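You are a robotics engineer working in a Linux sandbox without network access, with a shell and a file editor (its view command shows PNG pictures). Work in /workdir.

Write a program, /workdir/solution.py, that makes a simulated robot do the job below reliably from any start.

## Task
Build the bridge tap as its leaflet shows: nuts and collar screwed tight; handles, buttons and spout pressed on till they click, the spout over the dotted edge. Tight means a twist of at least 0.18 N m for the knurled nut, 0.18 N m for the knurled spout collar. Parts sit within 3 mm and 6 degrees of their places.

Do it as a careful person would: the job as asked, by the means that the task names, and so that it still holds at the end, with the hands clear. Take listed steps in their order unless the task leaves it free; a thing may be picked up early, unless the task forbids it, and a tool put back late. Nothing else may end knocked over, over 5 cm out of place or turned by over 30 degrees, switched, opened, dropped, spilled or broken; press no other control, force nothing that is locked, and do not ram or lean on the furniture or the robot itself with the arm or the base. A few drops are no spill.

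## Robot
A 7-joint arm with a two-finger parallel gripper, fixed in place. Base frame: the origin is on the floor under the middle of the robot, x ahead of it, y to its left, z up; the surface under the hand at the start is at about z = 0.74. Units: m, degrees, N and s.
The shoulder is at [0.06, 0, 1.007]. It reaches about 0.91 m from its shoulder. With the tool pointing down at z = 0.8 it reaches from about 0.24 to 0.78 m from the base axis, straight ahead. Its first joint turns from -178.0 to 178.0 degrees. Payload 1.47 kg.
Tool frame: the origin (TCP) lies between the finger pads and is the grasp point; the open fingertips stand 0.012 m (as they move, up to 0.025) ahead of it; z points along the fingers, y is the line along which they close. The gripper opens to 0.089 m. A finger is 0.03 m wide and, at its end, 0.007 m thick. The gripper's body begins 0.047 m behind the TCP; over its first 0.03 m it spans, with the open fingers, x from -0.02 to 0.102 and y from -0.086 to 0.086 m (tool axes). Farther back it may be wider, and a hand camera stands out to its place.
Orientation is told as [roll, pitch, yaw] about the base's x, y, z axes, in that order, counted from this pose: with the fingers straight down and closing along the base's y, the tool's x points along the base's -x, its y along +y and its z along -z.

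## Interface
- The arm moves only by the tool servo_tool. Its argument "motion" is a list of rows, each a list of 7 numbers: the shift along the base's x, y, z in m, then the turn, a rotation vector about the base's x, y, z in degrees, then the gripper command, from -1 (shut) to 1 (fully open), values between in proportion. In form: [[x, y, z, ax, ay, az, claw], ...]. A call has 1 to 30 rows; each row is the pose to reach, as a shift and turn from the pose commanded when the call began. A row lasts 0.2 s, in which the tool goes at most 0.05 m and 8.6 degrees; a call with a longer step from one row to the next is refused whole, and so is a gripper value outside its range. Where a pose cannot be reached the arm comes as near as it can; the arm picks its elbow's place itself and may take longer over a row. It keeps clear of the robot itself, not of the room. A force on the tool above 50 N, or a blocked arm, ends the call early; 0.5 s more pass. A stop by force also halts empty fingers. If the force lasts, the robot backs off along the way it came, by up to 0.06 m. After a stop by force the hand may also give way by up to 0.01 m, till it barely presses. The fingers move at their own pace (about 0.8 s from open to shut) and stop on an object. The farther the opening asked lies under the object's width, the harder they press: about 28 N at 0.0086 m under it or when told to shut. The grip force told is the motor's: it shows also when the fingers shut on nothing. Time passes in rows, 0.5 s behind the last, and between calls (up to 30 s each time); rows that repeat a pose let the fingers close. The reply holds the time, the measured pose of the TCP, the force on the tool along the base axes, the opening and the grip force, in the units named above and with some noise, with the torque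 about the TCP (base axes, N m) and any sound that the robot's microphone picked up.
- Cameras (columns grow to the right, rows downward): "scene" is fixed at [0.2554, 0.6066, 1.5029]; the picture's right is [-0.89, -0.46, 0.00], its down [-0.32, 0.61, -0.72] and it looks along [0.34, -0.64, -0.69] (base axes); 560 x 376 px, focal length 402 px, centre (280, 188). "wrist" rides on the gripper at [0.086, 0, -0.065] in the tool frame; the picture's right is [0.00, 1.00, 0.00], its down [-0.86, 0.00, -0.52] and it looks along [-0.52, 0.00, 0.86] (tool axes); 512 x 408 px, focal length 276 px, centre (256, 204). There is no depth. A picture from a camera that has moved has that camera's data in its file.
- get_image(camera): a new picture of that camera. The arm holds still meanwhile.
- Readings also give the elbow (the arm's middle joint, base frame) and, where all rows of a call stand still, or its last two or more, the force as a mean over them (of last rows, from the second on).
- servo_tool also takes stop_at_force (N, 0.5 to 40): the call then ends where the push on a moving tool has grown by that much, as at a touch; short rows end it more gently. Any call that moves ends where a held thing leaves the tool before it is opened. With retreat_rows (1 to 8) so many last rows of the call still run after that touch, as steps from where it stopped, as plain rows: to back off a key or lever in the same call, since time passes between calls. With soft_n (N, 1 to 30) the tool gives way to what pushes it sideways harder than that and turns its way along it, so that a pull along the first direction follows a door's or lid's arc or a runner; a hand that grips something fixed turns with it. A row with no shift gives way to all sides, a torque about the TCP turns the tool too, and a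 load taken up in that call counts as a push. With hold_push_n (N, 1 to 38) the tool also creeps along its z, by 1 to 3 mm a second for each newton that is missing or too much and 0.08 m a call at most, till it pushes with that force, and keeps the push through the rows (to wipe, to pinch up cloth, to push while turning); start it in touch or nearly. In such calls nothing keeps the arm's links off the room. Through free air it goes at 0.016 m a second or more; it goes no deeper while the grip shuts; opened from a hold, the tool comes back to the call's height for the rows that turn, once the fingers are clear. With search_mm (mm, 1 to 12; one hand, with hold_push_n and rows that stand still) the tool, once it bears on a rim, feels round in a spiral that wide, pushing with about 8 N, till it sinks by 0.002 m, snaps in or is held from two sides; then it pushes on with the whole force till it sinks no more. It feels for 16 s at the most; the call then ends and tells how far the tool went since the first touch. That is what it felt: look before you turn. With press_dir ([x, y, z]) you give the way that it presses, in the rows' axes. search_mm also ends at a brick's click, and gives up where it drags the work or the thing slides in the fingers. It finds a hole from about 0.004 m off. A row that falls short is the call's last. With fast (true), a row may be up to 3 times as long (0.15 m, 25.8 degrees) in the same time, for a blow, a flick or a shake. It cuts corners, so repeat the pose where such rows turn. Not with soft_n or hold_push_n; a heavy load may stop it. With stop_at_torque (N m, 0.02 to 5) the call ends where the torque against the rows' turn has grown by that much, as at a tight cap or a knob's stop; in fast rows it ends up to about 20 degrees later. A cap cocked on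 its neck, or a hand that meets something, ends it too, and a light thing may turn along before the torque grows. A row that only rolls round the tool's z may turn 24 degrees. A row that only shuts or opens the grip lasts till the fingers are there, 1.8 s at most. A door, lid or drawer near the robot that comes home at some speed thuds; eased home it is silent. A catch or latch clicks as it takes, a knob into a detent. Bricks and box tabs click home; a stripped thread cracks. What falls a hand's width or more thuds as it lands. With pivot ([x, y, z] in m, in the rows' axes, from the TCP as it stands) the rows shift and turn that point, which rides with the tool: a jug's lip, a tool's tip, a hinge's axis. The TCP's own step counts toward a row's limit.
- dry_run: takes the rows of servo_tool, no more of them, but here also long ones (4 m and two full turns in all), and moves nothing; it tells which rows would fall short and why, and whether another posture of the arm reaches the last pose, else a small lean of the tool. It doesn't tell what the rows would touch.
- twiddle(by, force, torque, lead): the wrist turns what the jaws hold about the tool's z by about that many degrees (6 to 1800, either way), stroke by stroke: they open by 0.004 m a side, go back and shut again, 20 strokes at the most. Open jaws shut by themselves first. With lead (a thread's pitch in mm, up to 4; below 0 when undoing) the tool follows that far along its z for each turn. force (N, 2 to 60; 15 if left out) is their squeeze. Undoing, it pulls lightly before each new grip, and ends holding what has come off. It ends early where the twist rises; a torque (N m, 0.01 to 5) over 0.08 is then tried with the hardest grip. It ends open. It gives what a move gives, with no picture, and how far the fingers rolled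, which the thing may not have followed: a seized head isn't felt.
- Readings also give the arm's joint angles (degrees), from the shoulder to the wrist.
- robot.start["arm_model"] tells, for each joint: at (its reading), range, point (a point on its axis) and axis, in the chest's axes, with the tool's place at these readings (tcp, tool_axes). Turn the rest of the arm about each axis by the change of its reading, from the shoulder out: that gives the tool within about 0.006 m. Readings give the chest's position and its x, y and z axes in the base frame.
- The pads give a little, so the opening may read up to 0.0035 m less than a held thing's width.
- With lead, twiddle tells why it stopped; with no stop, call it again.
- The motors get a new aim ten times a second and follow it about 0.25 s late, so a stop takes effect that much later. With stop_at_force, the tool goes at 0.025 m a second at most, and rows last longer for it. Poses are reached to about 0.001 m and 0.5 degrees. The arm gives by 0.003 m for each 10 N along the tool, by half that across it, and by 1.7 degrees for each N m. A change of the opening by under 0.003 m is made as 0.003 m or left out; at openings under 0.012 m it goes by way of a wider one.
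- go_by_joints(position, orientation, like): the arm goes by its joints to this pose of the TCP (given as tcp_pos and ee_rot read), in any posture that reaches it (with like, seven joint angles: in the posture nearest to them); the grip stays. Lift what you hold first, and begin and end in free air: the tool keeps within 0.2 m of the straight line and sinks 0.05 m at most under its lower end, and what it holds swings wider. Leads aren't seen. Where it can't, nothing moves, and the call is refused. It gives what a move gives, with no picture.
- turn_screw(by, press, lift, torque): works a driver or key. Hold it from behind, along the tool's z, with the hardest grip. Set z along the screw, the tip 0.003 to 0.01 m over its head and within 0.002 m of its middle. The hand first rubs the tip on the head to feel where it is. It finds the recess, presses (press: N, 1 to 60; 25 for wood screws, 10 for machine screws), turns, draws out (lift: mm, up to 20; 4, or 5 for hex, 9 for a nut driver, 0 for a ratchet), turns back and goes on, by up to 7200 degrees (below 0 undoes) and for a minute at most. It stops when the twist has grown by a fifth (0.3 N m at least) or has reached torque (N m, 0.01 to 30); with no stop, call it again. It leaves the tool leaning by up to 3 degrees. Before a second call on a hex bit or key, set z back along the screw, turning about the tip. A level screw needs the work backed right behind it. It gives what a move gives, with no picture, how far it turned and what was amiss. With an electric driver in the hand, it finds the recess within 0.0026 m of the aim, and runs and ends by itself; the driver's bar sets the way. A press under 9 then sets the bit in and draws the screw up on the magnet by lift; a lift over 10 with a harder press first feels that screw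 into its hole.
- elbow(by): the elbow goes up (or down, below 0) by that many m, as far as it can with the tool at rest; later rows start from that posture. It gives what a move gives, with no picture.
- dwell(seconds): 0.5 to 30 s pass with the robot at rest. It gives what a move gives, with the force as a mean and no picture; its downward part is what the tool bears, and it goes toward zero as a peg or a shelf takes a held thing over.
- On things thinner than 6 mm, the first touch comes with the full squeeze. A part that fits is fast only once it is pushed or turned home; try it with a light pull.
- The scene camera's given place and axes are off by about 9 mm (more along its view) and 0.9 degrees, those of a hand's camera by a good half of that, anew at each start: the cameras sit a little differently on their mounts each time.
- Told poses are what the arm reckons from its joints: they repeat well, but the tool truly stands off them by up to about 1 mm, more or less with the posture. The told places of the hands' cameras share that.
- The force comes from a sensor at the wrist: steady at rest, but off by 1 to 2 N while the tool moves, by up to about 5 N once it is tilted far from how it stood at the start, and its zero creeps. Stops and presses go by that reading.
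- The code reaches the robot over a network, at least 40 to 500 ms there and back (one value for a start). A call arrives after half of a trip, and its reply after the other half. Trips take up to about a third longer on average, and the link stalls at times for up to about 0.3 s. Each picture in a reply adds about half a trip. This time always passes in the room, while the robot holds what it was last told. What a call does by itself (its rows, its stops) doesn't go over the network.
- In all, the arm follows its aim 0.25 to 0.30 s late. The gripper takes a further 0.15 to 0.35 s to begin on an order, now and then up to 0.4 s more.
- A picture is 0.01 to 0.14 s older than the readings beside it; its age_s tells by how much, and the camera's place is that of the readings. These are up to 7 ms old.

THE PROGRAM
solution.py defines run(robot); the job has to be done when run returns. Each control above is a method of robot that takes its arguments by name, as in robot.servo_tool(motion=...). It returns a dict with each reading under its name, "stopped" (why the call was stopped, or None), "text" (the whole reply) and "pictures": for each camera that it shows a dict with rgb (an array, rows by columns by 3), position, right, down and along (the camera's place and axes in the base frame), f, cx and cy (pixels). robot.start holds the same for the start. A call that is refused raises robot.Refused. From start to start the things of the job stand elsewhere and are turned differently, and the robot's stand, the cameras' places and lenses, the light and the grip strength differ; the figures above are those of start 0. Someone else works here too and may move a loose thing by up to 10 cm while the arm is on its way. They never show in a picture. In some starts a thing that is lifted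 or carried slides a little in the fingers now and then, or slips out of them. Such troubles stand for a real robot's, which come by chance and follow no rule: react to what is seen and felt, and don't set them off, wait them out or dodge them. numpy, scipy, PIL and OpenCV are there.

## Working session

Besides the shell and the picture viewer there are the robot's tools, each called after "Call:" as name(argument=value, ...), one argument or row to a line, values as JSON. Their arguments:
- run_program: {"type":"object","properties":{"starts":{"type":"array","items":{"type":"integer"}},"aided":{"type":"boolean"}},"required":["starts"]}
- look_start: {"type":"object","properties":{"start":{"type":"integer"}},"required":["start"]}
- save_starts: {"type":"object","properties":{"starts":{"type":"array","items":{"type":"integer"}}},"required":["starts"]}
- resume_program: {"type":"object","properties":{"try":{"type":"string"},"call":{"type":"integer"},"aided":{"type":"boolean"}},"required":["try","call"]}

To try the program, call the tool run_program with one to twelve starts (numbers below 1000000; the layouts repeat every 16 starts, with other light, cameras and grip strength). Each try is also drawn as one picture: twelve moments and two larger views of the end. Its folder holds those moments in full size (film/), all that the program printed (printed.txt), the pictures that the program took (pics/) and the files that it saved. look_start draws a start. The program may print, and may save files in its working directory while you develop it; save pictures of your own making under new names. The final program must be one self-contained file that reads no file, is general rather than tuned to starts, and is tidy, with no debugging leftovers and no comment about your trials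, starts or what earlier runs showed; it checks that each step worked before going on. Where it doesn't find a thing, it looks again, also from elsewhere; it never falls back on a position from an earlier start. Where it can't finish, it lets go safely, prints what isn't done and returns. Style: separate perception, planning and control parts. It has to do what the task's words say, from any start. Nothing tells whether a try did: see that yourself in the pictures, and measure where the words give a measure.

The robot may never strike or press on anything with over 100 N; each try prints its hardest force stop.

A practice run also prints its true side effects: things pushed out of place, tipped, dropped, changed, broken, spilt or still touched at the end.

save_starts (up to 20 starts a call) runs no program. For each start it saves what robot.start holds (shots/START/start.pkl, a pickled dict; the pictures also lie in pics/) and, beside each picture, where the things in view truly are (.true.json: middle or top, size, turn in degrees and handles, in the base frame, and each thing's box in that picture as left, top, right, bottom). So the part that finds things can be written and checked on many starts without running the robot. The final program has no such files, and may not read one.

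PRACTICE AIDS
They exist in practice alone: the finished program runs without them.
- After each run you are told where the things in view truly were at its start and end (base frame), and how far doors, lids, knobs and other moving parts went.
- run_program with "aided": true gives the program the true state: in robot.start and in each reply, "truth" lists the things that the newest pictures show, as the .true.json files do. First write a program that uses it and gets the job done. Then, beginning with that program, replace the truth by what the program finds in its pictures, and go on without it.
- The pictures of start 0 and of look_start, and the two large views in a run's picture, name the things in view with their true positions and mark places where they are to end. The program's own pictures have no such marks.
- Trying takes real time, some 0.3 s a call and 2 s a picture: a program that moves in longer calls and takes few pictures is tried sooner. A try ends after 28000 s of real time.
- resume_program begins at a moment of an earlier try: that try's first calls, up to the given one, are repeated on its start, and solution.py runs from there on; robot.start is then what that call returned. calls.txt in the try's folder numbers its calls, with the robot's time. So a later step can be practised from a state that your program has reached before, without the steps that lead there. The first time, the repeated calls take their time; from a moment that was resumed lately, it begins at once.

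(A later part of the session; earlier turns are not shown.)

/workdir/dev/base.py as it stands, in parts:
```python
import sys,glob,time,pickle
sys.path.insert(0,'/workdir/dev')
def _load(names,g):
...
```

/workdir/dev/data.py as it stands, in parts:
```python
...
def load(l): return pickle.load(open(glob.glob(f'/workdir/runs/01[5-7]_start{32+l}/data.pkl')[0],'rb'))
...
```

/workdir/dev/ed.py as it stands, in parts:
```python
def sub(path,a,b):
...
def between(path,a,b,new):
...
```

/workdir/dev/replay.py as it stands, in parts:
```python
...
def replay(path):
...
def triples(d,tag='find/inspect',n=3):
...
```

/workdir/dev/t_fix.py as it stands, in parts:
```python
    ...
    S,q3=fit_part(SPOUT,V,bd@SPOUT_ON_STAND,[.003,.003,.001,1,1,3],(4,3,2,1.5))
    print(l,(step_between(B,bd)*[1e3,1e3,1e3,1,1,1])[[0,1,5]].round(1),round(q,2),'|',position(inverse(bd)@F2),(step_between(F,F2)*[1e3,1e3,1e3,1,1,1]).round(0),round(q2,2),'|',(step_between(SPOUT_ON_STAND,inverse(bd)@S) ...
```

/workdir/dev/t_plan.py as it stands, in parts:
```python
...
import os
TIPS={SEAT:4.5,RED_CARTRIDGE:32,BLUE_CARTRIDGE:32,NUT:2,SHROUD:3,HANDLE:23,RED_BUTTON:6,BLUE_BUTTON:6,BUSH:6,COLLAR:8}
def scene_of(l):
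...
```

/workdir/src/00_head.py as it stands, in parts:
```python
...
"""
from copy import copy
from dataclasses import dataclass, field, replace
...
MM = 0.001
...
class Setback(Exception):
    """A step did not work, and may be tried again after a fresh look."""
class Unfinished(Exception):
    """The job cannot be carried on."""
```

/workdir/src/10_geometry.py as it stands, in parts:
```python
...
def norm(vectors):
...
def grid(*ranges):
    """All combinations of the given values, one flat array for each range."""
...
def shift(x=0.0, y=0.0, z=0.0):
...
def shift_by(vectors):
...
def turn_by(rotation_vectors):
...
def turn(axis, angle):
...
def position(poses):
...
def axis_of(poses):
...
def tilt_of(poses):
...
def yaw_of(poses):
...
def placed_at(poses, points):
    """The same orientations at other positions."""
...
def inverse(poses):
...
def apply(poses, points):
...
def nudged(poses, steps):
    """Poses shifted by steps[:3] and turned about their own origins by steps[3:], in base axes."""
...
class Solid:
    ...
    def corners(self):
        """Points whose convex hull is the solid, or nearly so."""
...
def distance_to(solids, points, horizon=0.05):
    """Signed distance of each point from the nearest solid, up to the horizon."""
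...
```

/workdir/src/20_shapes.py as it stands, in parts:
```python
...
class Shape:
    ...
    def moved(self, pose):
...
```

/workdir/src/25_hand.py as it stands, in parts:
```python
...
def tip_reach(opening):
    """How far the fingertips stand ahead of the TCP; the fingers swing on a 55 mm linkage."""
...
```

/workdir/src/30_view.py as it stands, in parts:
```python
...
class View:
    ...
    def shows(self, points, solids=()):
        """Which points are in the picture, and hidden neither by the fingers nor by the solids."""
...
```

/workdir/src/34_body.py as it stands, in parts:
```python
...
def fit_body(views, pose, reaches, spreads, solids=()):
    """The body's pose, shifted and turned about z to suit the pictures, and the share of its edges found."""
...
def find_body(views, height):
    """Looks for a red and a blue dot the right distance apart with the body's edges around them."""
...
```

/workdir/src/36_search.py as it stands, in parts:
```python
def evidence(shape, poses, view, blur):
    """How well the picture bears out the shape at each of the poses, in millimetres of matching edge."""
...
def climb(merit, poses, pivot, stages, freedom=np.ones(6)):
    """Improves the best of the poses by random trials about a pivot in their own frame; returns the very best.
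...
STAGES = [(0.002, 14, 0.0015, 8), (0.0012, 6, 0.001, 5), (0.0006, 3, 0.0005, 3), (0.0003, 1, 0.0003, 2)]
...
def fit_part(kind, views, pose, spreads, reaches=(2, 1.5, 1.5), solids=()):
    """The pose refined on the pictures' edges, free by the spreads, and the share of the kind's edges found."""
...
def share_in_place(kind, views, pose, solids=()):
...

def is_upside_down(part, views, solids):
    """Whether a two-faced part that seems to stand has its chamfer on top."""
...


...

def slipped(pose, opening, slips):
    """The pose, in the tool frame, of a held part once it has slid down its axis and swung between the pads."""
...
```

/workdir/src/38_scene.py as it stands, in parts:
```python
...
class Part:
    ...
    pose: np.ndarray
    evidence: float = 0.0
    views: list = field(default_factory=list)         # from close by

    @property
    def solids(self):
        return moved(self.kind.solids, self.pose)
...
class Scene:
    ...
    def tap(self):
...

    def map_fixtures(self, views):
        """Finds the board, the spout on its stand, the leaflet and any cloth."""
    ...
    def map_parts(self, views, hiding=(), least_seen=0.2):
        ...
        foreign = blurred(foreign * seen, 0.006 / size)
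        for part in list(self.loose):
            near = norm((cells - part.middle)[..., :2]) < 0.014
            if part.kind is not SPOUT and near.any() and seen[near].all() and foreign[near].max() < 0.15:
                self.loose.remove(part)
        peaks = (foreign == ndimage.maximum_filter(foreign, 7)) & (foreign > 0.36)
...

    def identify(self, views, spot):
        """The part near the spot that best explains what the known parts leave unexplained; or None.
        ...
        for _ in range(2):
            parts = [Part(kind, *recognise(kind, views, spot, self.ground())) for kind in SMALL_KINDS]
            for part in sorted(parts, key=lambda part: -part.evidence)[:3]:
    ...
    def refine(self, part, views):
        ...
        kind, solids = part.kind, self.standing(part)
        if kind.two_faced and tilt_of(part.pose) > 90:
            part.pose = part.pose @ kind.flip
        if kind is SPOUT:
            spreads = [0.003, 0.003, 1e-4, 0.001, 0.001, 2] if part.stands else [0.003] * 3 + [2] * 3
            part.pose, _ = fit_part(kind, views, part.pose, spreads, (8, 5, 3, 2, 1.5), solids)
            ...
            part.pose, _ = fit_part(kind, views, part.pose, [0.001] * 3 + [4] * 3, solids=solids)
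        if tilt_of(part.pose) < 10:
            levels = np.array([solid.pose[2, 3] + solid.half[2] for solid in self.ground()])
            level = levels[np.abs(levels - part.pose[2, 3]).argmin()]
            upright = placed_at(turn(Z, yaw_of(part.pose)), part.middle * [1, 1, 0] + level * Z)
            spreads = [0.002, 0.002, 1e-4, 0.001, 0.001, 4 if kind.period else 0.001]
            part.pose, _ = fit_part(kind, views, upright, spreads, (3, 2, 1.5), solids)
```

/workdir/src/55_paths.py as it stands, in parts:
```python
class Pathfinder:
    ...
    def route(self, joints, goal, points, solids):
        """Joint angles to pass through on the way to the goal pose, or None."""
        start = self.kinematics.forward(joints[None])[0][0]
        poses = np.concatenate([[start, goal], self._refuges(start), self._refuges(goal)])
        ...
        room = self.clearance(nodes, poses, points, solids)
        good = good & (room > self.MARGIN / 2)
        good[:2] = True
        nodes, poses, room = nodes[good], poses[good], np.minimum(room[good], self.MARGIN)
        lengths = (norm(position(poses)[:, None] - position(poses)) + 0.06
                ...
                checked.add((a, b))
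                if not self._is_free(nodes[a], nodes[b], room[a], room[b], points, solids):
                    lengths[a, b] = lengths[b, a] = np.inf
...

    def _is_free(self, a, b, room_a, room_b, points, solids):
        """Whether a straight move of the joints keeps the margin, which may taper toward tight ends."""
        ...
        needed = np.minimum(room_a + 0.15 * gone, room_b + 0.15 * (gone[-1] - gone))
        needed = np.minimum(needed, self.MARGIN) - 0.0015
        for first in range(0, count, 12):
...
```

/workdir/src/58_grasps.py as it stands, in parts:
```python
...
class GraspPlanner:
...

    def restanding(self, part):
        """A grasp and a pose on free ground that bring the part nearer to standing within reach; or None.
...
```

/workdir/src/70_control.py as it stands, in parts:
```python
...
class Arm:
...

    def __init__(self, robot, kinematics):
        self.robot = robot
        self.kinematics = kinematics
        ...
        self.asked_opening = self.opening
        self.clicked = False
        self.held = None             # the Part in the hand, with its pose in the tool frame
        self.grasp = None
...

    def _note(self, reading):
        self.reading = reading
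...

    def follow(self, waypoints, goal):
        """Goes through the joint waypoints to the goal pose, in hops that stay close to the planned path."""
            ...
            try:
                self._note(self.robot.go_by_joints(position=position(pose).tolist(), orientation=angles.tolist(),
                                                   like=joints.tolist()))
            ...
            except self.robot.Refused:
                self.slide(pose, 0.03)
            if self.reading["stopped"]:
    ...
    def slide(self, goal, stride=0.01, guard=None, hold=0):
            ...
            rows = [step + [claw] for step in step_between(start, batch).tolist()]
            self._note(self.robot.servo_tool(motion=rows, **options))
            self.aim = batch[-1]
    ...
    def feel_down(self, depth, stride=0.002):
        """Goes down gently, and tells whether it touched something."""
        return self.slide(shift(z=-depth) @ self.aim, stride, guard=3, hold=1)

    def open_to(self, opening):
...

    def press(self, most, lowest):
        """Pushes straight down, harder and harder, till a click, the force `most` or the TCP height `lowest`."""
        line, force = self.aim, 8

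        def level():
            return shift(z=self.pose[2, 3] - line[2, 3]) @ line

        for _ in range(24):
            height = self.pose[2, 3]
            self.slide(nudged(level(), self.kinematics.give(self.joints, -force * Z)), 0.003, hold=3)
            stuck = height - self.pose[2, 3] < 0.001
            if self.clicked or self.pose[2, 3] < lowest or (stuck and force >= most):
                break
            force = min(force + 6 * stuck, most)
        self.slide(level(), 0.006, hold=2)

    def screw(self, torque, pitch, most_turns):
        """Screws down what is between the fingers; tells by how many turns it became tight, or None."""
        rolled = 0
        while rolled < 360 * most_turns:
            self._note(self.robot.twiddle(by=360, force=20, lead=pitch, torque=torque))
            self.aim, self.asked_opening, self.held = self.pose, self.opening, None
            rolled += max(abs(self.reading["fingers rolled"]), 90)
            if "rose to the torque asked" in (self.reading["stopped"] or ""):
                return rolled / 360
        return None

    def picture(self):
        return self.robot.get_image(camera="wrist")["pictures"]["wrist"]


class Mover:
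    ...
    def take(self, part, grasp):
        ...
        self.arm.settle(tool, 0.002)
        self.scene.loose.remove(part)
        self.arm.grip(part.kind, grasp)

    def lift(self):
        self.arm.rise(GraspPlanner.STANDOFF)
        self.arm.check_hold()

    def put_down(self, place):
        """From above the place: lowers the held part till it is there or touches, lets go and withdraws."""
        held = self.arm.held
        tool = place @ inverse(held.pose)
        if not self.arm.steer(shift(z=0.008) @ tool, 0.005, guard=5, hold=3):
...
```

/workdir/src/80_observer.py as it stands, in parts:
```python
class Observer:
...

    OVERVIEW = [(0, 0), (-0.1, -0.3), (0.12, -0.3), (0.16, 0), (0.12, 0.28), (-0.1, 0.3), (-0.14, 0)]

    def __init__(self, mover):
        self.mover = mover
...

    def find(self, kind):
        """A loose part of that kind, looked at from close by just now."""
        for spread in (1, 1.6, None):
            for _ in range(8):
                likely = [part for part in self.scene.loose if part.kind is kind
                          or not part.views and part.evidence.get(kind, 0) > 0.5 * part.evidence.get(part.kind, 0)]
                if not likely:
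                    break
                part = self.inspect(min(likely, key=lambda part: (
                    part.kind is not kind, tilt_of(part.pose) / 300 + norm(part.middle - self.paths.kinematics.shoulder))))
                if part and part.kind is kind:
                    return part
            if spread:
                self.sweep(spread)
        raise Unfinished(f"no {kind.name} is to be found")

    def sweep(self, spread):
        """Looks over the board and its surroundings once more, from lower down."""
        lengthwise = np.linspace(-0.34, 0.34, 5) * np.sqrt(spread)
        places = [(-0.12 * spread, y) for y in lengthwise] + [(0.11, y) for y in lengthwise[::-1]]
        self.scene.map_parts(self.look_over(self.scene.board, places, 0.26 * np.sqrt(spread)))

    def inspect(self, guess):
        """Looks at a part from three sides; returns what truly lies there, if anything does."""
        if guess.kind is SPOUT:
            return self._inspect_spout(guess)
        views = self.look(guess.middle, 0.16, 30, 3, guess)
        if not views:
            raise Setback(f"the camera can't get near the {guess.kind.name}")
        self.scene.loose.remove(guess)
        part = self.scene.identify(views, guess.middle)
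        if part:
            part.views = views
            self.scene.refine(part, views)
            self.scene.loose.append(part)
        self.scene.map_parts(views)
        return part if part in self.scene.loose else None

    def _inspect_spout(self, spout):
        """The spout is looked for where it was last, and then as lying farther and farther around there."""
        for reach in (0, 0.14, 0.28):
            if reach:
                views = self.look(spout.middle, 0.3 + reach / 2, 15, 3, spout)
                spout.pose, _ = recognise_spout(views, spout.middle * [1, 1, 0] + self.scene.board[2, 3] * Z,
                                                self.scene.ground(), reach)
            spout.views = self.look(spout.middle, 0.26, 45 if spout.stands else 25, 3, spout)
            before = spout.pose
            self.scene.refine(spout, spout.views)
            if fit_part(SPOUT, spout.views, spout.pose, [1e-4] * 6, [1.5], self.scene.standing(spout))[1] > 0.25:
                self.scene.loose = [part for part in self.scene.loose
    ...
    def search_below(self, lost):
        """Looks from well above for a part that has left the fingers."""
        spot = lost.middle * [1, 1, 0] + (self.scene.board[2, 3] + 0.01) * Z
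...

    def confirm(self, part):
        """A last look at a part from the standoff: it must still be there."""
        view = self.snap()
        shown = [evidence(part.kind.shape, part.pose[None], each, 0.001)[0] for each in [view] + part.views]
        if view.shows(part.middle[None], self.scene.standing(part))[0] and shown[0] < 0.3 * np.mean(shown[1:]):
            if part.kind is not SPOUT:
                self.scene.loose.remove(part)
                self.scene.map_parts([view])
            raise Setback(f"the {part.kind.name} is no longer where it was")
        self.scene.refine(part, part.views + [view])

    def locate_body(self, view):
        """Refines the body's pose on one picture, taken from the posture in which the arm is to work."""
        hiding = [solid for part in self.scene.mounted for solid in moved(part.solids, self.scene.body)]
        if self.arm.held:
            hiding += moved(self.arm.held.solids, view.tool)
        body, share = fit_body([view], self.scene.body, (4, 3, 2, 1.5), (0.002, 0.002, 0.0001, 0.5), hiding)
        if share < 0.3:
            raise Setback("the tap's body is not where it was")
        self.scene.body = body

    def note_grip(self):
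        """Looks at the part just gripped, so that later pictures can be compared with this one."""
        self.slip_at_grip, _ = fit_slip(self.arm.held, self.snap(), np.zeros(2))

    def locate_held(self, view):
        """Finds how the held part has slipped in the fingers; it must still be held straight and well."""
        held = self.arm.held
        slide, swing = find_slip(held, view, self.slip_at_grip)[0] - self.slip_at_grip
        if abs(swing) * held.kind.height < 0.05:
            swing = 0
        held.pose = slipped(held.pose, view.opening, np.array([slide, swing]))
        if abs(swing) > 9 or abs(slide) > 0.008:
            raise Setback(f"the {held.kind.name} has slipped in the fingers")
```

```bash
cd /workdir/dev; cat > /tmp/e2.py <<'EOF'
import sys; sys.path.insert(0,'/workdir/dev')
from ed import *
# ---- search
F='src/36_search.py'
between(F,'def is_upside_down(','def slipped(','''def uprightness(part, views, solids):
    """By how much more of its edges are found with a two-faced part taken as it is than taken upside down."""
    spreads = [0.001, 0.001, 0.0003, 0.5, 0.5, 0.001]
    upright, flipped = (fit_part(part.kind, views, pose, spreads, solids=solids)[1]
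                        for pose in (part.pose, part.pose @ part.kind.flip))
    return upright - flipped


def find_on_socket(kind, views, home, rise, solids):
    """Where a part sits between its home and `rise` above that; and its evidence times its share of edges found."""
    def merit(poses, blur):
        return np.mean([evidence(kind.shape, poses, view, blur) for view in views], 0)

    height, yaw = grid(np.arange(0, rise, 0.002), np.arange(0, kind.period or 1, 7.5))
    tilts = np.concatenate([[np.eye(4)], turn_by(14 * turn(Z, np.arange(0, 360, 60))[:, :3, 0])])
    seeds = ((home @ shift(z=height) @ turn(Z, yaw))[:, None] @ tilts).reshape(-1, 4, 4)
    near, far = (fit_part(kind, views, start, [0.001] * 3 + [2] * 3, solids=solids)
                 for start in (home, climb(merit, seeds, kind.shape.middle, STAGES[1:])[0]))
    pose, share = far if far[1] > near[1] + 0.1 else near
    return pose, merit(pose[None], 0.0005)[0] * share


''')
# ---- scene
S='src/38_scene.py'
between(S,'    evidence: float = 0.0','    @property\n    def solids','''    evidence: float = np.inf                          # 0 for a doubtful find, infinite for a part put there
    views: list = field(default_factory=list)         # from close by

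''')
sub(S,'def identify(self, views, spot):','def identify(self, views, spot, kinds=SMALL_KINDS):')
sub(S,'self.ground())) for kind in SMALL_KINDS]','self.ground())) for kind in kinds]')
between(S,'        if kind.two_faced and tilt_of','        if kind is SPOUT:\n            spreads','')
between(S,'        if tilt_of(part.pose) < 10:',None,'''        levels = np.array([solid.pose[2, 3] + solid.half[2] for solid in self.ground()])
        level = levels[np.abs(levels - part.pose[2, 3]).argmin()]
        if tilt_of(part.pose) < 10 and abs(level - part.pose[2, 3]) < 0.004:
            upright = placed_at(turn(Z, yaw_of(part.pose)), part.middle * [1, 1, 0] + level * Z)
            spreads = [0.002, 0.002, 1e-4, 0.001, 0.001, 4 if kind.period else 0.001]
            part.pose, _ = fit_part(kind, views, upright, spreads, (3, 2, 1.5), solids)
''')
# ---- paths
P='src/55_paths.py'
sub(P,'''        """Joint angles to pass through on the way to the goal pose, or None."""
''','''        """Joint angles to pass through on the way to the goal pose, with as wide a margin as can be had; or None."""
        routes = (self._route(joints, goal, points, solids, self.MARGIN * share) for share in (1, 0.55, 0.25))
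        return next((route for route in routes if route is not None), None)

    def _route(self, joints, goal, points, solids, margin):
''')
sub(P,'(room > self.MARGIN / 2)','(room > margin / 2)')
sub(P,'np.minimum(room[good], self.MARGIN)','np.minimum(room[good], margin)')
sub(P,'room[a], room[b], points, solids):','room[a], room[b], margin, points, solids):')
sub(P,'room_a, room_b, points, solids):','room_a, room_b, margin, points, solids):')
sub(P,'np.minimum(needed, self.MARGIN) - 0.0015','np.minimum(needed, margin) - 0.0015')
# ---- grasps
G='src/58_grasps.py'
sub(G,'''    def restanding(self, part):''','''    def above_bead(self, spout):
        """A grasp low on the spout, from where the pads can bear on its bead; or None."""
        spins, poses, widths, costs = self._likely_holds(spout, np.arange(-90, 91, 15))
        pads = position(poses @ shift(z=tip_reach(widths.max())))
        holds = self._workable(spout, turn(Z, spins) @ poses, widths, costs + pads[:, 2] / 0.01)
        return next((grasp for _, grasp in holds), None)

    def restanding(self, part):''')
# ---- control
C='src/70_control.py'
sub(C,'''    def __init__(self, robot, kinematics):
        self.robot = robot''','''    YIELD = 0.00012      # m for each N, by which a pressing tool gives way to the side in each round

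    def __init__(self, robot, kinematics):
        self.robot = robot''')
sub(C,'''        self.clicked = False
''','''        self.free_force = self.force      # what the sensor read just before the last touch
        self.clicked = False
''')
between(C,'    def _note(self','    def follow(','''    def _call(self, control, **arguments):
        try:
            self.reading = control(**arguments)
        except self.robot.Refused as refusal:
            raise Setback(f"a move was refused: {refusal}") from refusal
        self.clicked |= any(line.startswith("heard") and ("snap" in line or "click" in line)
                            for line in self.reading["text"].splitlines())

''')
between(C,'                self._note(self.robot.go_by_joints','                self.slide(pose, 0.03)','''                self._call(self.robot.go_by_joints, position=position(pose).tolist(), orientation=angles.tolist(),
                           like=joints.tolist())
                self.aim = pose
            except Setback:
''')
sub(C,'self._note(self.robot.servo_tool(motion=rows, **options))','self._call(self.robot.servo_tool, motion=rows, **options)')
sub(C,'self._note(self.robot.twiddle(by=360, force=20, lead=pitch, torque=torque))','self._call(self.robot.twiddle, by=360, force=20, lead=pitch, torque=torque)')
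sub(C,'''        """Goes down gently, and tells whether it touched something."""
''','''        """Goes down gently, and tells whether it touched something."""
        self.free_force = self.force
''')
between(C,'    def press(self','    def picture(','''    def press(self, most, lowest):
        """Pushes down, harder and harder, till a click, the force `most` or the TCP height `lowest`."""
        line, force, idle_rounds = self.aim, min(8, most), 0

        def level():
            return shift(z=self.pose[2, 3] - line[2, 3]) @ line

        for _ in range(30):
            height = self.pose[2, 3]
            try:
                self.slide(nudged(level(), self.kinematics.give(self.joints, -force * Z)), 0.003, hold=3)
            except Setback:      # the arm is blocked, and can press no harder
                break
            line = shift_by(self.YIELD * (self.force - self.free_force) * [1, 1, 0]) @ line
            is_stuck = height - self.pose[2, 3] < 0.001
            idle_rounds = idle_rounds + 1 if is_stuck and force >= most else 0
            if self.clicked or self.pose[2, 3] < lowest or idle_rounds == 2:
                break
            force = min(force + 6 * is_stuck, most)
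        self.slide(level(), 0.006, hold=2)

    def screw(self, torque, pitch, most_turns):
        """Screws down what is between the fingers, which end open; tells whether it came tight."""
        for _ in range(most_turns):
            self._call(self.robot.twiddle, by=360, force=20, lead=pitch, torque=torque)
            self.aim, self.asked_opening, self.held = self.pose, self.opening, None
            if "rose to the torque asked" in (self.reading["stopped"] or ""):
                return True
        return False

''')
sub(C,'''        self.scene.loose.remove(part)
        self.arm.grip(part.kind, grasp)

    def lift(self):
        self.arm.rise(GraspPlanner.STANDOFF)
        self.arm.check_hold()
''','''        self.scene.forget(part)
        self.arm.grip(part.kind, grasp)

    def lift(self):
        """Lifts the held part; one that holds fast is let go."""
        if self.arm.slide(shift(z=GraspPlanner.STANDOFF) @ self.arm.aim, 0.008, guard=14, hold=1):
            self.release()
            raise Setback("the part holds fast")
        self.arm.check_hold()
''')
between(C,'        held = self.arm.held\n        tool = place',None,'''        tool = place @ inverse(self.arm.held.pose)
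        if not self.arm.steer(shift(z=0.008) @ tool, 0.005, guard=5, hold=3):
            self.arm.feel_down(self.arm.pose[2, 3] - tool[2, 3] + 0.0005)
        self.release()
        self.arm.withdraw(GraspPlanner.STANDOFF)

    def release(self):
        """Lets go of the held part, which then counts as loose."""
        self.scene.loose.append(Part(self.arm.held.kind, self.arm.pose @ self.arm.held.pose))
        self.arm.open_to(self.arm.grasp.opening)

    def back_off(self):
        """Opens the empty hand a little and, where the arm has room for that, draws it back."""
        self.arm.open_to(self.arm.opening + 0.008)
        if self.paths.usable(self.arm.pose[None] @ shift(z=-0.04), np.zeros((1, 3)), self.scene.solids(), 0)[0]:
            self.arm.withdraw(0.04)
''')
sub(S,'''    def map_fixtures(''','''    def forget(self, part):
        self.loose = [other for other in self.loose if other is not part]

    def map_fixtures(''')
sub(S,'''        for part in list(self.loose):
''','''        for part in self.loose:
''')
sub(S,'                self.loose.remove(part)','                self.forget(part)')
# ---- observer
O='src/80_observer.py'
sub(O,'''(-0.1, 0.3), (-0.14, 0)]
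''','''(-0.1, 0.3), (-0.14, 0)]
    LEAST_SCORES = {SEAT: 40, NUT: 42, BUSH: 20, COLLAR: 60}      # for the kinds that a bare socket resembles
''')
between(O,'    def find(self','    def sweep(','''    def find(self, kind):
        """A loose part of that kind, looked at from close by just now. Where none is known, it is searched for."""
        def promise(part):
            return (part.kind is kind, part.evidence > 0, np.isinf(part.evidence),
                    -tilt_of(part.pose) / 300 - norm(part.middle - self.paths.kinematics.shoulder))

        for search in (lambda: self.sweep(1), self.doubt_all, lambda: self.search_slab(kind),
                       lambda: self.sweep(1.6), self.doubt_all, None):
            for _ in range(20):
                likely = [part for part in self.scene.loose if part.kind is kind or part.evidence == 0]
                if not likely:
                    break
                part = self.inspect(max(likely, key=promise))
                if part and part.kind is kind:
                    return part
            if search:
                search()
        raise Unfinished(f"no {kind.name} is to be found")

    def doubt_all(self):
        """Marks every small part that was seen only from afar for a closer look."""
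        for part in self.scene.loose:
            if part.kind is not SPOUT and not part.views:
                part.evidence = 0.0

    def search_slab(self, kind):
        """Looks for a part that has come to lie on the body's slab, among the pillars."""
        for side in (RED_SIDE, MIDDLE, BLUE_SIDE):
            middle = self.scene.body @ shift(0, side * MM, 0.055)
            views = self.look(position(middle), 0.19, 35, 3)
            for spot in position(middle @ shift(*grid((-0.036, 0, 0.036), (-0.025, 0.025)))):
                part = views and self.scene.identify(views, spot, [kind])
                if part:
                    return self.scene.loose.append(part)

''')
between(O,'        views = self.look(guess.middle, 0.16','    def _inspect_spout(','''        views = self.look(guess.middle, 0.16, 30, 3, guess)
        self.scene.forget(guess)
        part = self.scene.identify(views, guess.middle) if views else None
        if part and part.evidence > 0:
            is_lying = abs(tilt_of(part.pose) - 90) < 20
            if part.kind.two_faced and axis_of(part.pose) @ (axis_of(guess.pose) if is_lying else Z) < 0:
                part.pose = part.pose @ part.kind.flip
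            part.views = views
            self.scene.refine(part, views)
            self.scene.loose.append(part)
        if views:
            self.scene.map_parts(views)
        if part is None and guess.evidence > 0:
            self.search_below(guess)
        return part if part in self.scene.loose else None

    def uprightness(self, part):
        """Looks very closely at a standing two-faced part; the result is low if its chamfer is on top."""
        views = self.look(part.middle, 0.115, 35, 3, part)
        return uprightness(part, part.views + views, self.scene.standing(part))

''')
sub(O,'''            if fit_part(SPOUT, spout.views, spout.pose, [1e-4] * 6, [1.5], self.scene.standing(spout))[1] > 0.25:''',
      '''            if share_in_place(SPOUT, spout.views, spout.pose, self.scene.standing(spout)) > Scene.LEAST_SHARE:''')
sub(O,'''        """Looks from well above for a part that has left the fingers."""''','''        """Looks from well above for a part that has left the fingers or its place."""''')
between(O,'    def confirm(self',None,'''    def confirm(self, part):
        """A last look at a part from the standoff: it must still be there."""
        view, solids = self.snap(), self.scene.standing(part)
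        if part.kind is SPOUT:
            is_gone = share_in_place(SPOUT, [view], part.pose, solids) < Scene.LEAST_SHARE
        else:
            now, *before = (evidence(part.kind.shape, part.pose[None], each, 0.001)[0] for each in [view] + part.views)
            is_gone = view.shows(part.middle[None], solids)[0] and now < 0.3 * np.mean(before)
        if is_gone:
            if part.kind is not SPOUT:
                self.scene.forget(part)
                self.search_below(part)
            raise Setback(f"the {part.kind.name} is no longer where it was")
        self.scene.refine(part, part.views + [view])

    def examine(self, kind, home, rise):
        """The part of that kind that sits between its home and `rise` above that, if there is one."""
        part = Part(kind, home @ shift(z=rise / 2))
        self.scene.loose.append(part)
        try:
            views = self.look(part.middle, 0.26 if kind is SPOUT else 0.16, 40, 2, part)
        finally:
            self.scene.forget(part)
        if not views:
            raise Setback(f"the camera can't get near the {kind.name}'s place")
        pose, score = find_on_socket(kind, views, home, rise, self.scene.tap())
        return Part(kind, pose, score, views) if score > self.LEAST_SCORES.get(kind, 12) else None

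    def locate_body(self, view):
        """Refines the body's pose on one picture, taken from the posture in which the arm is to work."""
        hiding = [solid for part in self.scene.mounted for solid in moved(part.solids, self.scene.body)]
        hiding += moved(self.arm.held.solids, view.tool)
        body, share = fit_body([view], self.scene.body, (4, 3, 2, 1.5), (0.002, 0.002, 0.0001, 0.5), hiding)
        if share < 0.3:
            self._relocate_body()
            raise Setback("the tap's body is not where it was")
        self.scene.body = body

    def _relocate_body(self):
        views = self.look(position(self.scene.body), 0.36, 15, 3)
        body = find_body(views, self.scene.body[2, 3])
        if body is not None:
            level = shift(z=self.scene.body[2, 3] - body[2, 3]) @ body
            self.scene.body, _ = fit_body(views, level, (6, 4, 2, 1.5), (0.008, 0.008, 0.0001, 3))

    def note_grip(self):
        """Looks at the part just gripped, so that later pictures can be compared with this one."""
        self.slip_at_grip, _ = fit_slip(self.arm.held, self.snap(), np.zeros(2))

    def locate_held(self, view):
        """Finds how the held part has slipped in the fingers, as far as that shows; it must still be held well."""
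        held = self.arm.held
        slide, swing = find_slip(held, view, self.slip_at_grip) - self.slip_at_grip
        slide, swing = slide * (abs(slide) > 0.002), swing * (abs(swing) * held.kind.height > 0.11)
        held.pose = slipped(held.pose, view.opening, np.array([slide, swing]))
        if abs(swing) > 9 or abs(slide) > 0.008:
            raise Setback(f"the {held.kind.name} has slipped in the fingers")
''')
EOF
python3 /tmp/e2.py
cat > ../src/90_job.py <<'EOF'

# ======================================================================================
# Job
# ======================================================================================

LET_GO, PRESS, CLICK, SCREW = "let go", "press", "click", "screw"


@dataclass(eq=False)
class Step:
    """One part to mount. Measures are in millimetres; heights are those of the part's foot over the board."""
    kind: Kind
    side: float
    tips: float          # how high above its foot the fingertips take the part
    brink: float         # where it would stand on top instead of going in or over
    entered: float       # below which it is surely going in or over
    home: float
    fastening: str
    yaw: float = 0.0

    @property
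    def name(self):
        sides = {RED_SIDE: "red side", MIDDLE: "middle", BLUE_SIDE: "blue side"}
        return f"{self.kind.name} ({sides[self.side]})"

    @property
    def place(self):
        """Its home in the body's frame."""
        return shift(0, self.side * MM, self.home * MM) @ turn(Z, self.yaw)

    @property
    def drop(self):
        """How far above its home the fingers must let it go, in metres."""
        return self.above_home(self.brink - self.tips) if self.kind is SEAT else 0.0

    def above_home(self, height):
        return (height - self.home) * MM


def both_sides(red_kind, blue_kind, *measures):
    return [Step(red_kind, RED_SIDE, *measures), Step(blue_kind, BLUE_SIDE, *measures)]


LEAFLET = [*both_sides(SEAT, SEAT, 5.5, 114, 111.5, 82, LET_GO),
           *both_sides(RED_CARTRIDGE, BLUE_CARTRIDGE, 32, 114, 112.3, 92, PRESS),
           *both_sides(NUT, NUT, 2, 113.5, 111.3, 104, SCREW),
           *both_sides(SHROUD, SHROUD, 3, 117, 104, 100, LET_GO),
           *both_sides(HANDLE, HANDLE, 23.5, 146, 143, 130, CLICK),
           *both_sides(RED_BUTTON, BLUE_BUTTON, 6.5, 158, 155.3, 152, CLICK),
           Step(BUSH, MIDDLE, 6.5, 124, 124, 119, PRESS),
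           Step(COLLAR, MIDDLE, 8, 123, 120.8, 114, SCREW),
           Step(SPOUT, MIDDLE, 0, 135, 131, 95, CLICK, yaw=180)]


class Builder:
    """Works through the leaflet."""

    TRIES = 8
    HOVER = 0.04
    GENTLE, FIRM, HARD = 7, 30, 39      # N
    TIGHT = 0.26                        # N m, with a margin over what the task asks
    THREAD_PITCH = 1.5                  # mm
    PECKS = np.concatenate([[np.zeros(3)]] + [radius * MM * turn(Z, np.arange(count) * 360 / count)[:, :3, 0]
                                              for radius, count in ((1, 6), (2.2, 8))])

    def __init__(self, robot):
        kinematics = Kinematics(robot.start)
        self.scene = Scene()
        self.arm = Arm(robot, kinematics)
        self.paths = Pathfinder(kinematics, self.scene)
        self.grasps = GraspPlanner(self.paths)
        self.mover = Mover(self.arm, self.paths)
        self.observer = Observer(self.mover)
        self.to_do = list(LEAFLET)
        self.begun = None        # the step whose part may have been left on the tap

    def build(self):
        self.keep_trying(self.observer.survey)
        while self.to_do:
            step = self.to_do[0]
            self.keep_trying(self.mount, step)
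            self.scene.mounted.append(Part(step.kind, step.place))
            self.to_do.pop(0)
            print(f"mounted: {step.name}")

    def keep_trying(self, action, *arguments):
        for _ in range(self.TRIES):
            try:
                return action(*arguments)
            except (Setback, ValueError) as setback:      # a ValueError comes from a fit with nothing to work on
                print(f"trying again, as {setback}")
                self.recover()
        raise Unfinished("too many tries went wrong")

    def recover(self):
        """Gets the hand clear and empty, and looks for anything that it has lost."""
        for _ in range(4):
            try:
                if self.arm.held:
                    self.arm.check_hold()
                    self.lay_aside()
                else:
                    self.mover.back_off()
                lost, self.arm.lost = self.arm.lost, None
                return lost and self.observer.search_below(lost)
            except Setback as setback:
                print(f"while getting clear, {setback}")
        raise Unfinished("the hand can't get clear")

    def lay_aside(self):
        held = self.arm.held
        self.mover.lift()
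        attitude = turn(X, 90) @ shift(y=0.012) if held.kind is SPOUT else np.eye(4)
        place = self.grasps.free_place(held.kind, attitude, replace(self.arm.grasp, pose=inverse(held.pose)))
        if place is None:
            self.let_go()
        else:
            self.carry_to(place)

    def let_go(self):
        """Lowers whatever the hand holds till it touches, lets go of it there and draws back."""
        if self.arm.held:
            self.arm.feel_down(self.arm.pose[2, 3] - NOMINAL_BOARD_HEIGHT + BOARD_THICKNESS, 0.005)
            self.mover.release()
        self.mover.back_off()

    def mount(self, step):
        """Does a step, going on from where an earlier try has left its part, and checks the result."""
        left = self.examine(step) if self.begun is step else None
        if left and step.kind is SEAT:
            return self.free_seat(step)
        if left and self.is_near_home(step, left, step.above_home(step.entered)):
            home = self.regrip(step, left)
        else:
            if left:
                self.scene.loose.append(left)
                self.restand(left)
            self.begun = None
            self.fetch(step)
            self.begun = step
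            home = self.hover_over(step)
            self.insert(step, home)
        self.fasten(step, home)
        self.verify(step)

    # Fetching

    def fetch(self, step):
        """Gets the step's part into the hand, first standing it the right way up and within easy reach."""
        least_uprightness = [0.035]
        for _ in range(9):
            part = self.observer.find(step.kind)
            if step.kind is SPOUT:
                grasp = self.grasps.slanted(part, self.scene.body @ step.place)
            else:
                grasp = self.grasps.upright(part, step.tips * MM, self.arm.joints) if part.stands else None
            if grasp and step.kind.two_faced and len(least_uprightness) < 3:
                upright = self.observer.uprightness(part)
                if upright < least_uprightness[-1]:       # once turned over, it only has to look better than before
                    least_uprightness.append(upright)
                    part.pose, grasp = part.pose @ step.kind.flip, None
            if grasp:
                return self.pick(part, grasp)
            self.restand(part)
        raise Setback(f"the {step.kind.name} won't stand")

    def pick(self, part, grasp):
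        self.approach(part, grasp)
        self.observer.confirm(part)
        self.mover.take(part, grasp)
        self.observer.note_grip()
        self.mover.lift()

    def approach(self, part, grasp):
        self.arm.open_to(grasp.opening)
        self.mover.travel(part.pose @ grasp.pose @ shift(z=-GraspPlanner.STANDOFF))

    def restand(self, part):
        """Puts the part, or else a thing that is in the way of it, down on open ground."""
        plan = self.grasps.restanding(part)
        if plan is None:
            part = self.observer.inspect(self.hindrance(part))
            plan = part and self.grasps.restanding(part)
        if plan is None:
            raise Setback("a part that is in the way can't be moved")
        grasp, place = plan
        self.pick(part, grasp)
        self.carry_to(place)

    def hindrance(self, part):
        """The loose thing without which the part could be taken."""
        loose = self.scene.loose
        others = [other for other in loose if other is not part
                  and distance_to(other.solids, part.middle, 1) < (0.3 if other.kind is SPOUT else 0.07)]
        try:
            for other in sorted(others, key=lambda other: other.kind is SPOUT):
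                self.scene.loose = [each for each in loose if each is not other]
                if self.grasps.restanding(part):
                    return other
        finally:
            self.scene.loose = loose
        raise Setback(f"the {part.kind.name} is out of reach")

    def carry_to(self, place):
        self.mover.travel(shift(z=GraspPlanner.STANDOFF) @ place @ inverse(self.arm.held.pose))
        self.mover.put_down(place)

    # Mounting

    def hover_over(self, step):
        """Brings the held part over its place; returns the tool pose at which the part would be home."""
        lift = step.above_home(step.brink) + self.HOVER
        place = self.grasps.mounting_pose(step.kind, self.arm.grasp, self.scene.body @ step.place @ shift(z=step.drop),
                                          lift - step.drop, self.arm.joints)
        if place is None:
            raise Setback(f"the hand has no room to mount the {step.name}")
        place = inverse(self.scene.body) @ place @ shift(z=-step.drop)
        self.mover.travel(self.scene.body @ place @ shift(z=lift) @ self.arm.grasp.pose)
        view = self.observer.snap()
        self.observer.locate_held(view)
        self.observer.locate_body(view)
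        return self.scene.body @ place @ inverse(self.arm.held.pose)

    def insert(self, step, home):
        """Lowers the part into or over its socket, trying a little to the sides where it stands on the brink."""
        self.arm.clicked = False
        brink = shift(z=step.above_home(step.brink)) @ home
        entered = home[2, 3] + step.above_home(step.entered)
        self.arm.settle(placed_at(home, position(home) + (self.arm.pose[2, 3] - home[2, 3]) * Z))
        if self.arm.steer(shift(z=0.006) @ brink, 0.004, guard=4, hold=3):
            raise Setback(f"the {step.kind.name} touched too early")
        for peck in self.PECKS:
            self.arm.settle(shift_by(peck + 0.002 * Z) @ brink)
            self.arm.feel_down(self.arm.pose[2, 3] - home[2, 3] - step.drop + 0.002, 0.0015)
            if self.arm.pose[2, 3] > entered:
                self.arm.press(self.GENTLE, entered - 0.001)
            self.arm.check_hold()
            if self.arm.pose[2, 3] < entered:
                return
            self.arm.slide(shift(z=brink[2, 3] + 0.002 - self.arm.pose[2, 3]) @ self.arm.aim, 0.004, hold=3)
        raise Setback(f"the {step.kind.name} won't go on")

    def regrip(self, step, part):
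        """Takes hold of a part that is on its socket but not yet home; returns the tool pose for its home."""
        home = self.scene.body @ step.place
        offset = inverse(home) @ part.pose
        part.pose = home @ shift(z=offset[2, 3]) @ turn(Z, yaw_of(offset))
        self.scene.loose.append(part)
        try:
            grasp = (self.grasps.above_bead(part) if step.kind is SPOUT
                     else self.grasps.upright(part, step.tips * MM, self.arm.joints))
            if grasp is None:
                raise Setback(f"the hand has no room to take the {step.name} again")
            self.approach(part, grasp)
            self.mover.take(part, grasp)
        finally:
            self.scene.forget(part)
        self.arm.feel_down(max(offset[2, 3], 0) + 0.002)
        return shift(z=-offset[2, 3]) @ part.pose @ grasp.pose

    def fasten(self, step, home):
        """Screws or presses the held part home, lets go and withdraws."""
        if step.fastening == SCREW:
            is_fast = self.arm.screw(self.TIGHT, self.THREAD_PITCH, 8)
        else:
            force = self.GENTLE if step.fastening == LET_GO else self.HARD if step.kind is SPOUT else self.FIRM
            slack = 0.014 if step.kind is SPOUT else 0.001 if step.fastening == LET_GO else 0.003
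            self.arm.press(force, home[2, 3] + step.drop - slack)
            self.arm.open_to(self.arm.grasp.opening)
            is_fast = step.fastening == LET_GO or self.arm.clicked
        self.arm.withdraw(GraspPlanner.STANDOFF)
        if not is_fast and step.fastening != SCREW and step.kind is not SPOUT:
            is_fast = abs(self.press_on_top(self.scene.body @ step.place @ shift(z=step.kind.height), self.HARD)) < 0.0018
        if not is_fast:
            raise Setback(f"the {step.name} is not home")

    def press_on_top(self, top, force):
        """Presses with the shut fingertips toward that place; tells how far above it they end."""
        goal = position(top) + tip_reach(0) * Z
        self.arm.open_to(0)
        self.arm.settle(placed_at(self.arm.pose, goal + 0.025 * Z))
        if self.arm.feel_down(0.028):
            self.arm.press(force, goal[2] - 0.003)
        excess = self.arm.pose[2, 3] - goal[2]
        self.arm.withdraw(0.03)
        return excess

    def free_seat(self, step):
        """Nudges a seat that has caught in its socket's mouth; it drops, or else the cartridge takes it along."""
        mouth = self.scene.body @ shift(0, step.side * MM, step.brink * MM)
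        grasp = Grasp(shift(z=tip_reach(0)) @ DOWN, 0, 0)
        place = self.grasps.mounting_pose(SEAT, grasp, mouth, self.HOVER, self.arm.joints)
        self.mover.travel(shift(z=self.HOVER) @ place @ grasp.pose)
        if self.press_on_top(mouth, self.GENTLE) > 0.004:
            raise Setback(f"the {step.name} is stuck on its socket")

    # Checking

    def examine(self, step):
        """The step's part if it shows on its socket. A seat shows only while it is in the socket's mouth."""
        start = step.above_home(step.brink - 12) if step.kind is SEAT else 0
        return self.observer.examine(step.kind, self.scene.body @ step.place @ shift(z=start),
                                     step.above_home(step.brink + 4) - start)

    def is_near_home(self, step, part, height):
        """Whether the part sits straight on its socket, no more than that height above its home."""
        offset = inverse(self.scene.body @ step.place) @ part.pose
        return offset[2, 3] < height and norm(offset[:2, 3]) < 0.003 and tilt_of(offset) < 6

    def verify(self, step):
        """Looks at a part that neither clicks nor is felt to be home."""
        if step.fastening in (LET_GO, SCREW):
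            part = self.examine(step)
            if step.kind is SEAT:
                if part:
                    self.free_seat(step)
            elif not (part and self.is_near_home(step, part, 0.002)):
                raise Setback(f"the {step.name} does not show in its place")


def run(robot):
    builder = Builder(robot)
    try:
        builder.build()
    except Unfinished as reason:
        print(f"stopped, as {reason}; not done: {', '.join(step.name for step in builder.to_do)}")
        with suppress(Setback):
            builder.let_go()
EOF
python3 - <<'EOF'
import sys; sys.path.insert(0,'/workdir/dev')
from ed import *
sub('src/00_head.py','from copy import copy','from contextlib import suppress\nfrom copy import copy')
EOF
cat > t_x.py <<'EOF'
from replay import *
for st in map(int,sys.argv[1:]):
    d,sc=replay(f'runs/021_start{st}'); ver={S[0]['step']:S for S in triples(d,'verify',2)}
    def test(i,S,lab):
        step=LEAFLET[i]; sc.body=S[0]['body']; sc.mounted=[Part(s.kind,s.place) for s in LEAFLET[:i]]; W=[s['v'] for s in S]; home=sc.body@step.place
        if step.kind not in (SHROUD,NUT,COLLAR) or lab=='absent': return
        a,sa=find_on_socket(step.kind,W,home,(step.brink-step.home)*MM+.004,sc.tap())
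        f=lambda P:'%.1f %.1f %.1f'%(norm((position(P)-position(home))[:2])*1e3,(P[2,3]-home[2,3])*1e3,tilt_of(P))
        print(st,lab,step.kind.name.split()[-1],f(a),'%.0f'%sa)
    for i,S in ver.items(): test(i,S,'present')
EOF
(OMP_NUM_THREADS=1 python3 t_x.py 72 75 67 64 69 > /tmp/x1.txt 2>&1 & OMP_NUM_THREADS=1 python3 t_x.py 76 77 65 73 79 > /tmp/x2.txt 2>&1; wait; cat /tmp/x[12].txt | grep -v -E 'nut|collar' | cut -d' ' -f1,4- | tr '\n' '|'; cat /tmp/x[12].txt | grep -E 'nut|collar' | sort -k7,7n | head -3)
```

```text
72 1.2 0.1 1.3 57|72 0.5 -0.1 0.8 57|75 0.0 -0.2 1.7 47|75 0.4 -0.1 0.6 54|67 0.3 -0.3 0.5 25|67 0.7 0.4 1.1 65|76 0.2 0.4 1.3 65|76 0.8 0.1 1.0 69|77 0.4 -0.3 0.5 33|77 0.7 -0.3 1.2 70|65 0.4 -0.8 1.0 51|65 0.3 -0.7 0.7 53|73 0.3 -0.3 1.2 47|73 0.7 -0.1 0.7 52|79 0.5 -0.9 2.0 58|79 0.0 -0.6 0.4 45|65 present nut 0.4 -0.0 1.2 80
72 present nut 0.6 -0.4 0.9 89
79 present nut 0.4 0.2 1.4 90
```

```bash
cd /workdir/dev; sed -i 's/SEAT:4.5/SEAT:5.5/' t_plan.py; (OMP_NUM_THREADS=1 python3 t_plan.py 10 4 0 5 7 1 2 3 > /tmp/p1.txt 2>&1 & OMP_NUM_THREADS=1 python3 t_plan.py 14 12 8 15 6 9 11 13 > /tmp/p2.txt 2>&1; wait; cat /tmp/p[12].txt | grep -E 'layout|FAIL|AWAY|Error|None' | cut -c1-260); ls ../runs | tail -n 30 | tr '\n' ' '; ls ../shots | tr '\n' ' '
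```

```text
layout 10
   knurled nut (0)  [tilt 0 R 0.86 SPOUT AWAY(array([ 0.15,  0.27, -0.  ]), np.float64(30.0), array([0.   , 0.018, 0.122])) FAIL] 5.3s
   red button (0)  [tilt 0 R 0.72 SPOUT AWAY(array([ 0.15,  0.33, -0.  ]), np.float64(90.0), array([0.   , 0.017, 0.11 ])) FAIL] 1.0s
layout 4
   cross handle (56)  [tilt 55 R 0.78 SPOUT AWAY(array([-0.26,  0.37, -0.  ]), np.float64(90.0), array([-0.   , -0.017,  0.11 ])) w42 gap14 pick 13 place 59 ->8 aloft 1 mid(2,-1)] direct 6.2s
layout 0
layout 5
layout 7
layout 1
layout 2
layout 3
layout 14
   cross handle (0)  [tilt 0 R 0.80 SPOUT AWAY(array([-0.26,  0.3 , -0.  ]), np.float64(90.0), array([-0.   , -0.017,  0.11 ])) w22 gap14 pick 23 place 22 ->0 aloft -0 mid(-10,-3)] direct 4.0s
layout 12
   valve shroud (0)  [tilt 0 R 0.81 SPOUT AWAY(array([-0.26,  0.3 , -0.  ]), np.float64(90.0), array([-0.   , -0.017,  0.11 ])) w44 gap14 pick 22 place 22 ->0 aloft 0 mid(-5,8)] direct 3.9s
layout 8
   valve shroud (20)  [tilt 22 R 0.77 SPOUT AWAY(array([-0.14, -0.44, -0.  ]), np.float64(90.0), array([-0.   , -0.017,  0.11 ])) w44 gap14 pick 39 place 52 ->0 aloft -0 mid(-5,4)] direct 4.9s
layout 15
   red cartridge (0)  [tilt 0 R 0.75 SPOUT AWAY(array([-0.07, -0.44, -0.  ]), np.float64(90.0), array([-0.   , -0.017,  0.128])) w8 gap14 pick 8 place 7 ->0 aloft -0 mid(2,-6)] direct 8.9s
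layout 6
layout 9
layout 11
layout 13
017_start37 017_start38 017_start40 017_start41 017_start43 017_start44 017_start45 017_start46 017_start47 018_start50 018_start54 019_start50 019_start55 019_start56 019_start59 020_start50 020_start55 020_start56 021_start64 021_start65 021_start67 021_start68 021_start69 021_start71 021_start72 021_start73 021_start75 021_start76 021_start77 021_start79 0 1 10 1000 11 12 13 14 15 16 2 23 26 3 4 5 6 7 8 9 999999 
```

Call:
look_start(
  start=10,
)

```text
time_s: 0.0
tcp_pos: [0.3089, 0.4089, 1.1207]
ee_rot: [0.0, 0.0, 0.0]
force: [0.0, 0.0, 0.0]
wrist_torque: [0.0, 0.0, 0.0]
gripper_width: 0.0887
grasp_force: 0.1
joint angles: [57.7, 1.1, 1.0, 90.3, 0.0, 88.5, -121.4]
elbow: [0.0902, 0.0501, 1.299]
chest position: [0.0, 0.0001, 1.0068]
chest axes: [[1.0, 0.0, 0.0], [0.0, 1.0, 0.0], [0.0, 0.0, 1.0]]
pictures: runs/022_start10/pics/000_scene.png, runs/022_start10/pics/000_wrist.png
```

View /workdir/runs/022_start10/pics/000_scene.png

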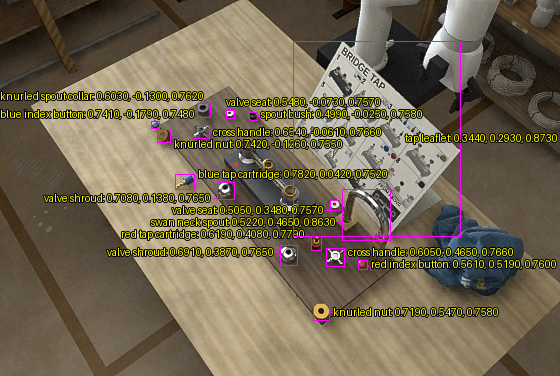

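```bash
cd /workdir/dev; cat > /tmp/l10.py <<'EOF'
import sys; sys.path.insert(0,'/workdir/dev')
from t_plan import *
np.set_printoptions(precision=3,suppress=True,linewidth=200)
d,sc=scene_of(10); kin=Kinematics(d['start'])
print('board',position(sc.board),yaw_of(sc.board),'shoulder',kin.shoulder)
for p in sc.loose: print(p.kind.name,p.middle,apply(inverse(sc.board),p.middle[None])[0],'tilt %.0f R %.3f'%(tilt_of(p.pose),norm((p.middle-kin.shoulder)[:2])))
for s in sc.surroundings: print(s.corners().min(0),s.corners().max(0))
print(d['start']['arm_model'])
EOF
python3 /tmp/l10.py; python3 - <<'EOF'
import json
t=json.load(open('/workdir/shots/10/pics/000_scene.true.json'))
for x in (t if isinstance(t,list) else t.get('things',t)): print(x if not isinstance(x,dict) else {k:x[k] for k in x if k in('name','centre','size','yaw','top')})
EOF
```

```text
board [0.609 0.201 0.752] -179.97924982801027 shoulder [0.06  0.    1.007]
spout [0.521 0.465 0.862] [ 0.088 -0.264  0.11 ] tilt 0 R 0.655
valve seat [ 0.548 -0.073  0.757] [0.061 0.274 0.005] tilt 0 R 0.493
red cartridge [0.619 0.408 0.779] [-0.01  -0.207  0.027] tilt 0 R 0.692
valve shroud [0.708 0.138 0.765] [-0.099  0.063  0.014] tilt 0 R 0.662
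valve seat [0.505 0.348 0.757] [ 0.104 -0.147  0.005] tilt 0 R 0.565
blue cartridge [0.783 0.042 0.751] [-0.174  0.159 -0.001] tilt 91 R 0.724
valve shroud [0.691 0.387 0.765] [-0.082 -0.186  0.014] tilt 0 R 0.740
spout bush [ 0.499 -0.025  0.758] [0.11  0.226 0.006] tilt 0 R 0.440
knurled nut [ 0.742 -0.126  0.755] [-0.133  0.327  0.003] tilt 33 R 0.693
cross handle [ 0.654 -0.061  0.766] [-0.045  0.262  0.014] tilt 0 R 0.597
red button [0.561 0.519 0.76 ] [ 0.048 -0.318  0.008] tilt 0 R 0.721
knurled nut [0.719 0.547 0.758] [-0.11  -0.346  0.006] tilt 0 R 0.856
cross handle [0.605 0.465 0.766] [ 0.004 -0.264  0.014] tilt 0 R 0.716
blue button [ 0.741 -0.179  0.748] [-0.132  0.38  -0.004] tilt 0 R 0.704
spout collar [ 0.603 -0.13   0.762] [0.006 0.331 0.01 ] tilt 0 R 0.558
[0.273 0.073 0.735] [0.452 0.512 1.004]
[0.233 0.077 0.739] [0.38  0.514 0.86 ]
[0.251 0.079 0.739] [0.33  0.513 0.955]
[0.357 0.579 0.74 ] [0.451 0.693 0.842]
[0.297 0.539 0.74 ] [0.371 0.613 0.842]
{'at': [65.94, -39.32, -31.25, 118.42, -19.35, 96.24, -141.42], 'range': [[-175.0, 175.0], [-116.0, 118.0], [-175.0, 175.0], [-3.0, 181.0], [-175.0, 175.0], [-95.0, 178.0], [-175.0, 175.0]], 'point': [[0.06, 0.0, 0.0], [0.06, 0.0, 0.0], [-0.0157, -0.1695, 0.2267], [0.0233, -0.1489, 0.2551], [0.2992, 0.0387, 0.3649], [0.2992, 0.0387, 0.3649], [0.3586, 0.086, 0.2679]], 'axis': [[0.0, 0.0, 1.0], [-0.9131, 0.4077, 0.0], [-0.2583, -0.5786, 0.7737], [-0.6171, 0.715, 0.3287], [0.7767, 0.6205, 0.1083], [-0.6241, 0.7813, -0.0008], [0.0002, -0.0009, -1.0]], 'slides': [False, False, False, False, False, False, False], 'tcp': [0.3586, 0.0859, 0.1181], 'tool_axes': [[-1.0, -0.0006, -0.0002], [-0.0006, 1.0, -0.0009], [0.0002, -0.0009, -1.0]]}
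{'name': 'valve seat', 'centre': [0.548, -0.073, 0.757], 'size': [0.024, 0.024, 0.01], 'yaw': 24.0}
{'name': 'red tap cartridge', 'centre': [0.619, 0.408, 0.779], 'size': [0.024, 0.024, 0.054], 'yaw': -13.0}
{'name': 'valve shroud', 'centre': [0.708, 0.138, 0.765], 'size': [0.044, 0.044, 0.027], 'yaw': -88.0}
{'name': 'valve seat', 'centre': [0.505, 0.348, 0.757], 'size': [0.024, 0.024, 0.01], 'yaw': 129.0}
{'name': 'blue tap cartridge', 'centre': [0.782, 0.042, 0.752], 'size': [0.024, 0.024, 0.054], 'yaw': 92.0}
{'name': 'valve shroud', 'centre': [0.691, 0.387, 0.765], 'size': [0.044, 0.044, 0.027], 'yaw': 107.0}
{'name': 'spout bush', 'centre': [0.499, -0.025, 0.758], 'size': [0.022, 0.022, 0.012], 'yaw': -137.0}
{'name': 'knurled nut', 'centre': [0.742, -0.126, 0.755], 'size': [0.037, 0.037, 0.013], 'yaw': -79.0}
{'name': 'cross handle', 'centre': [0.654, -0.061, 0.766], 'size': [0.054, 0.054, 0.028], 'yaw': -84.0}
{'name': 'red index button', 'centre': [0.561, 0.519, 0.76], 'size': [0.021, 0.021, 0.016], 'yaw': -119.0}
{'name': 'knurled nut', 'centre': [0.719, 0.547, 0.758], 'size': [0.037, 0.037, 0.013], 'yaw': -151.0}
{'name': 'cross handle', 'centre': [0.605, 0.465, 0.766], 'size': [0.054, 0.054, 0.028], 'yaw': 90.0}
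{'name': 'blue index button', 'centre': [0.741, -0.179, 0.748], 'size': [0.021, 0.021, 0.016], 'yaw': -23.0}
{'name': 'knurled spout collar', 'centre': [0.603, -0.13, 0.762], 'size': [0.036, 0.036, 0.021], 'yaw': 120.0}
{'name': 'swan neck spout', 'centre': [0.522, 0.465, 0.863], 'size': [0.024, 0.134, 0.217], 'yaw': 180.0}
{'name': 'tap leaflet', 'centre': [0.344, 0.293, 0.873], 'size': [0.42, 0.193, 0.265], 'yaw': 87.0}
```

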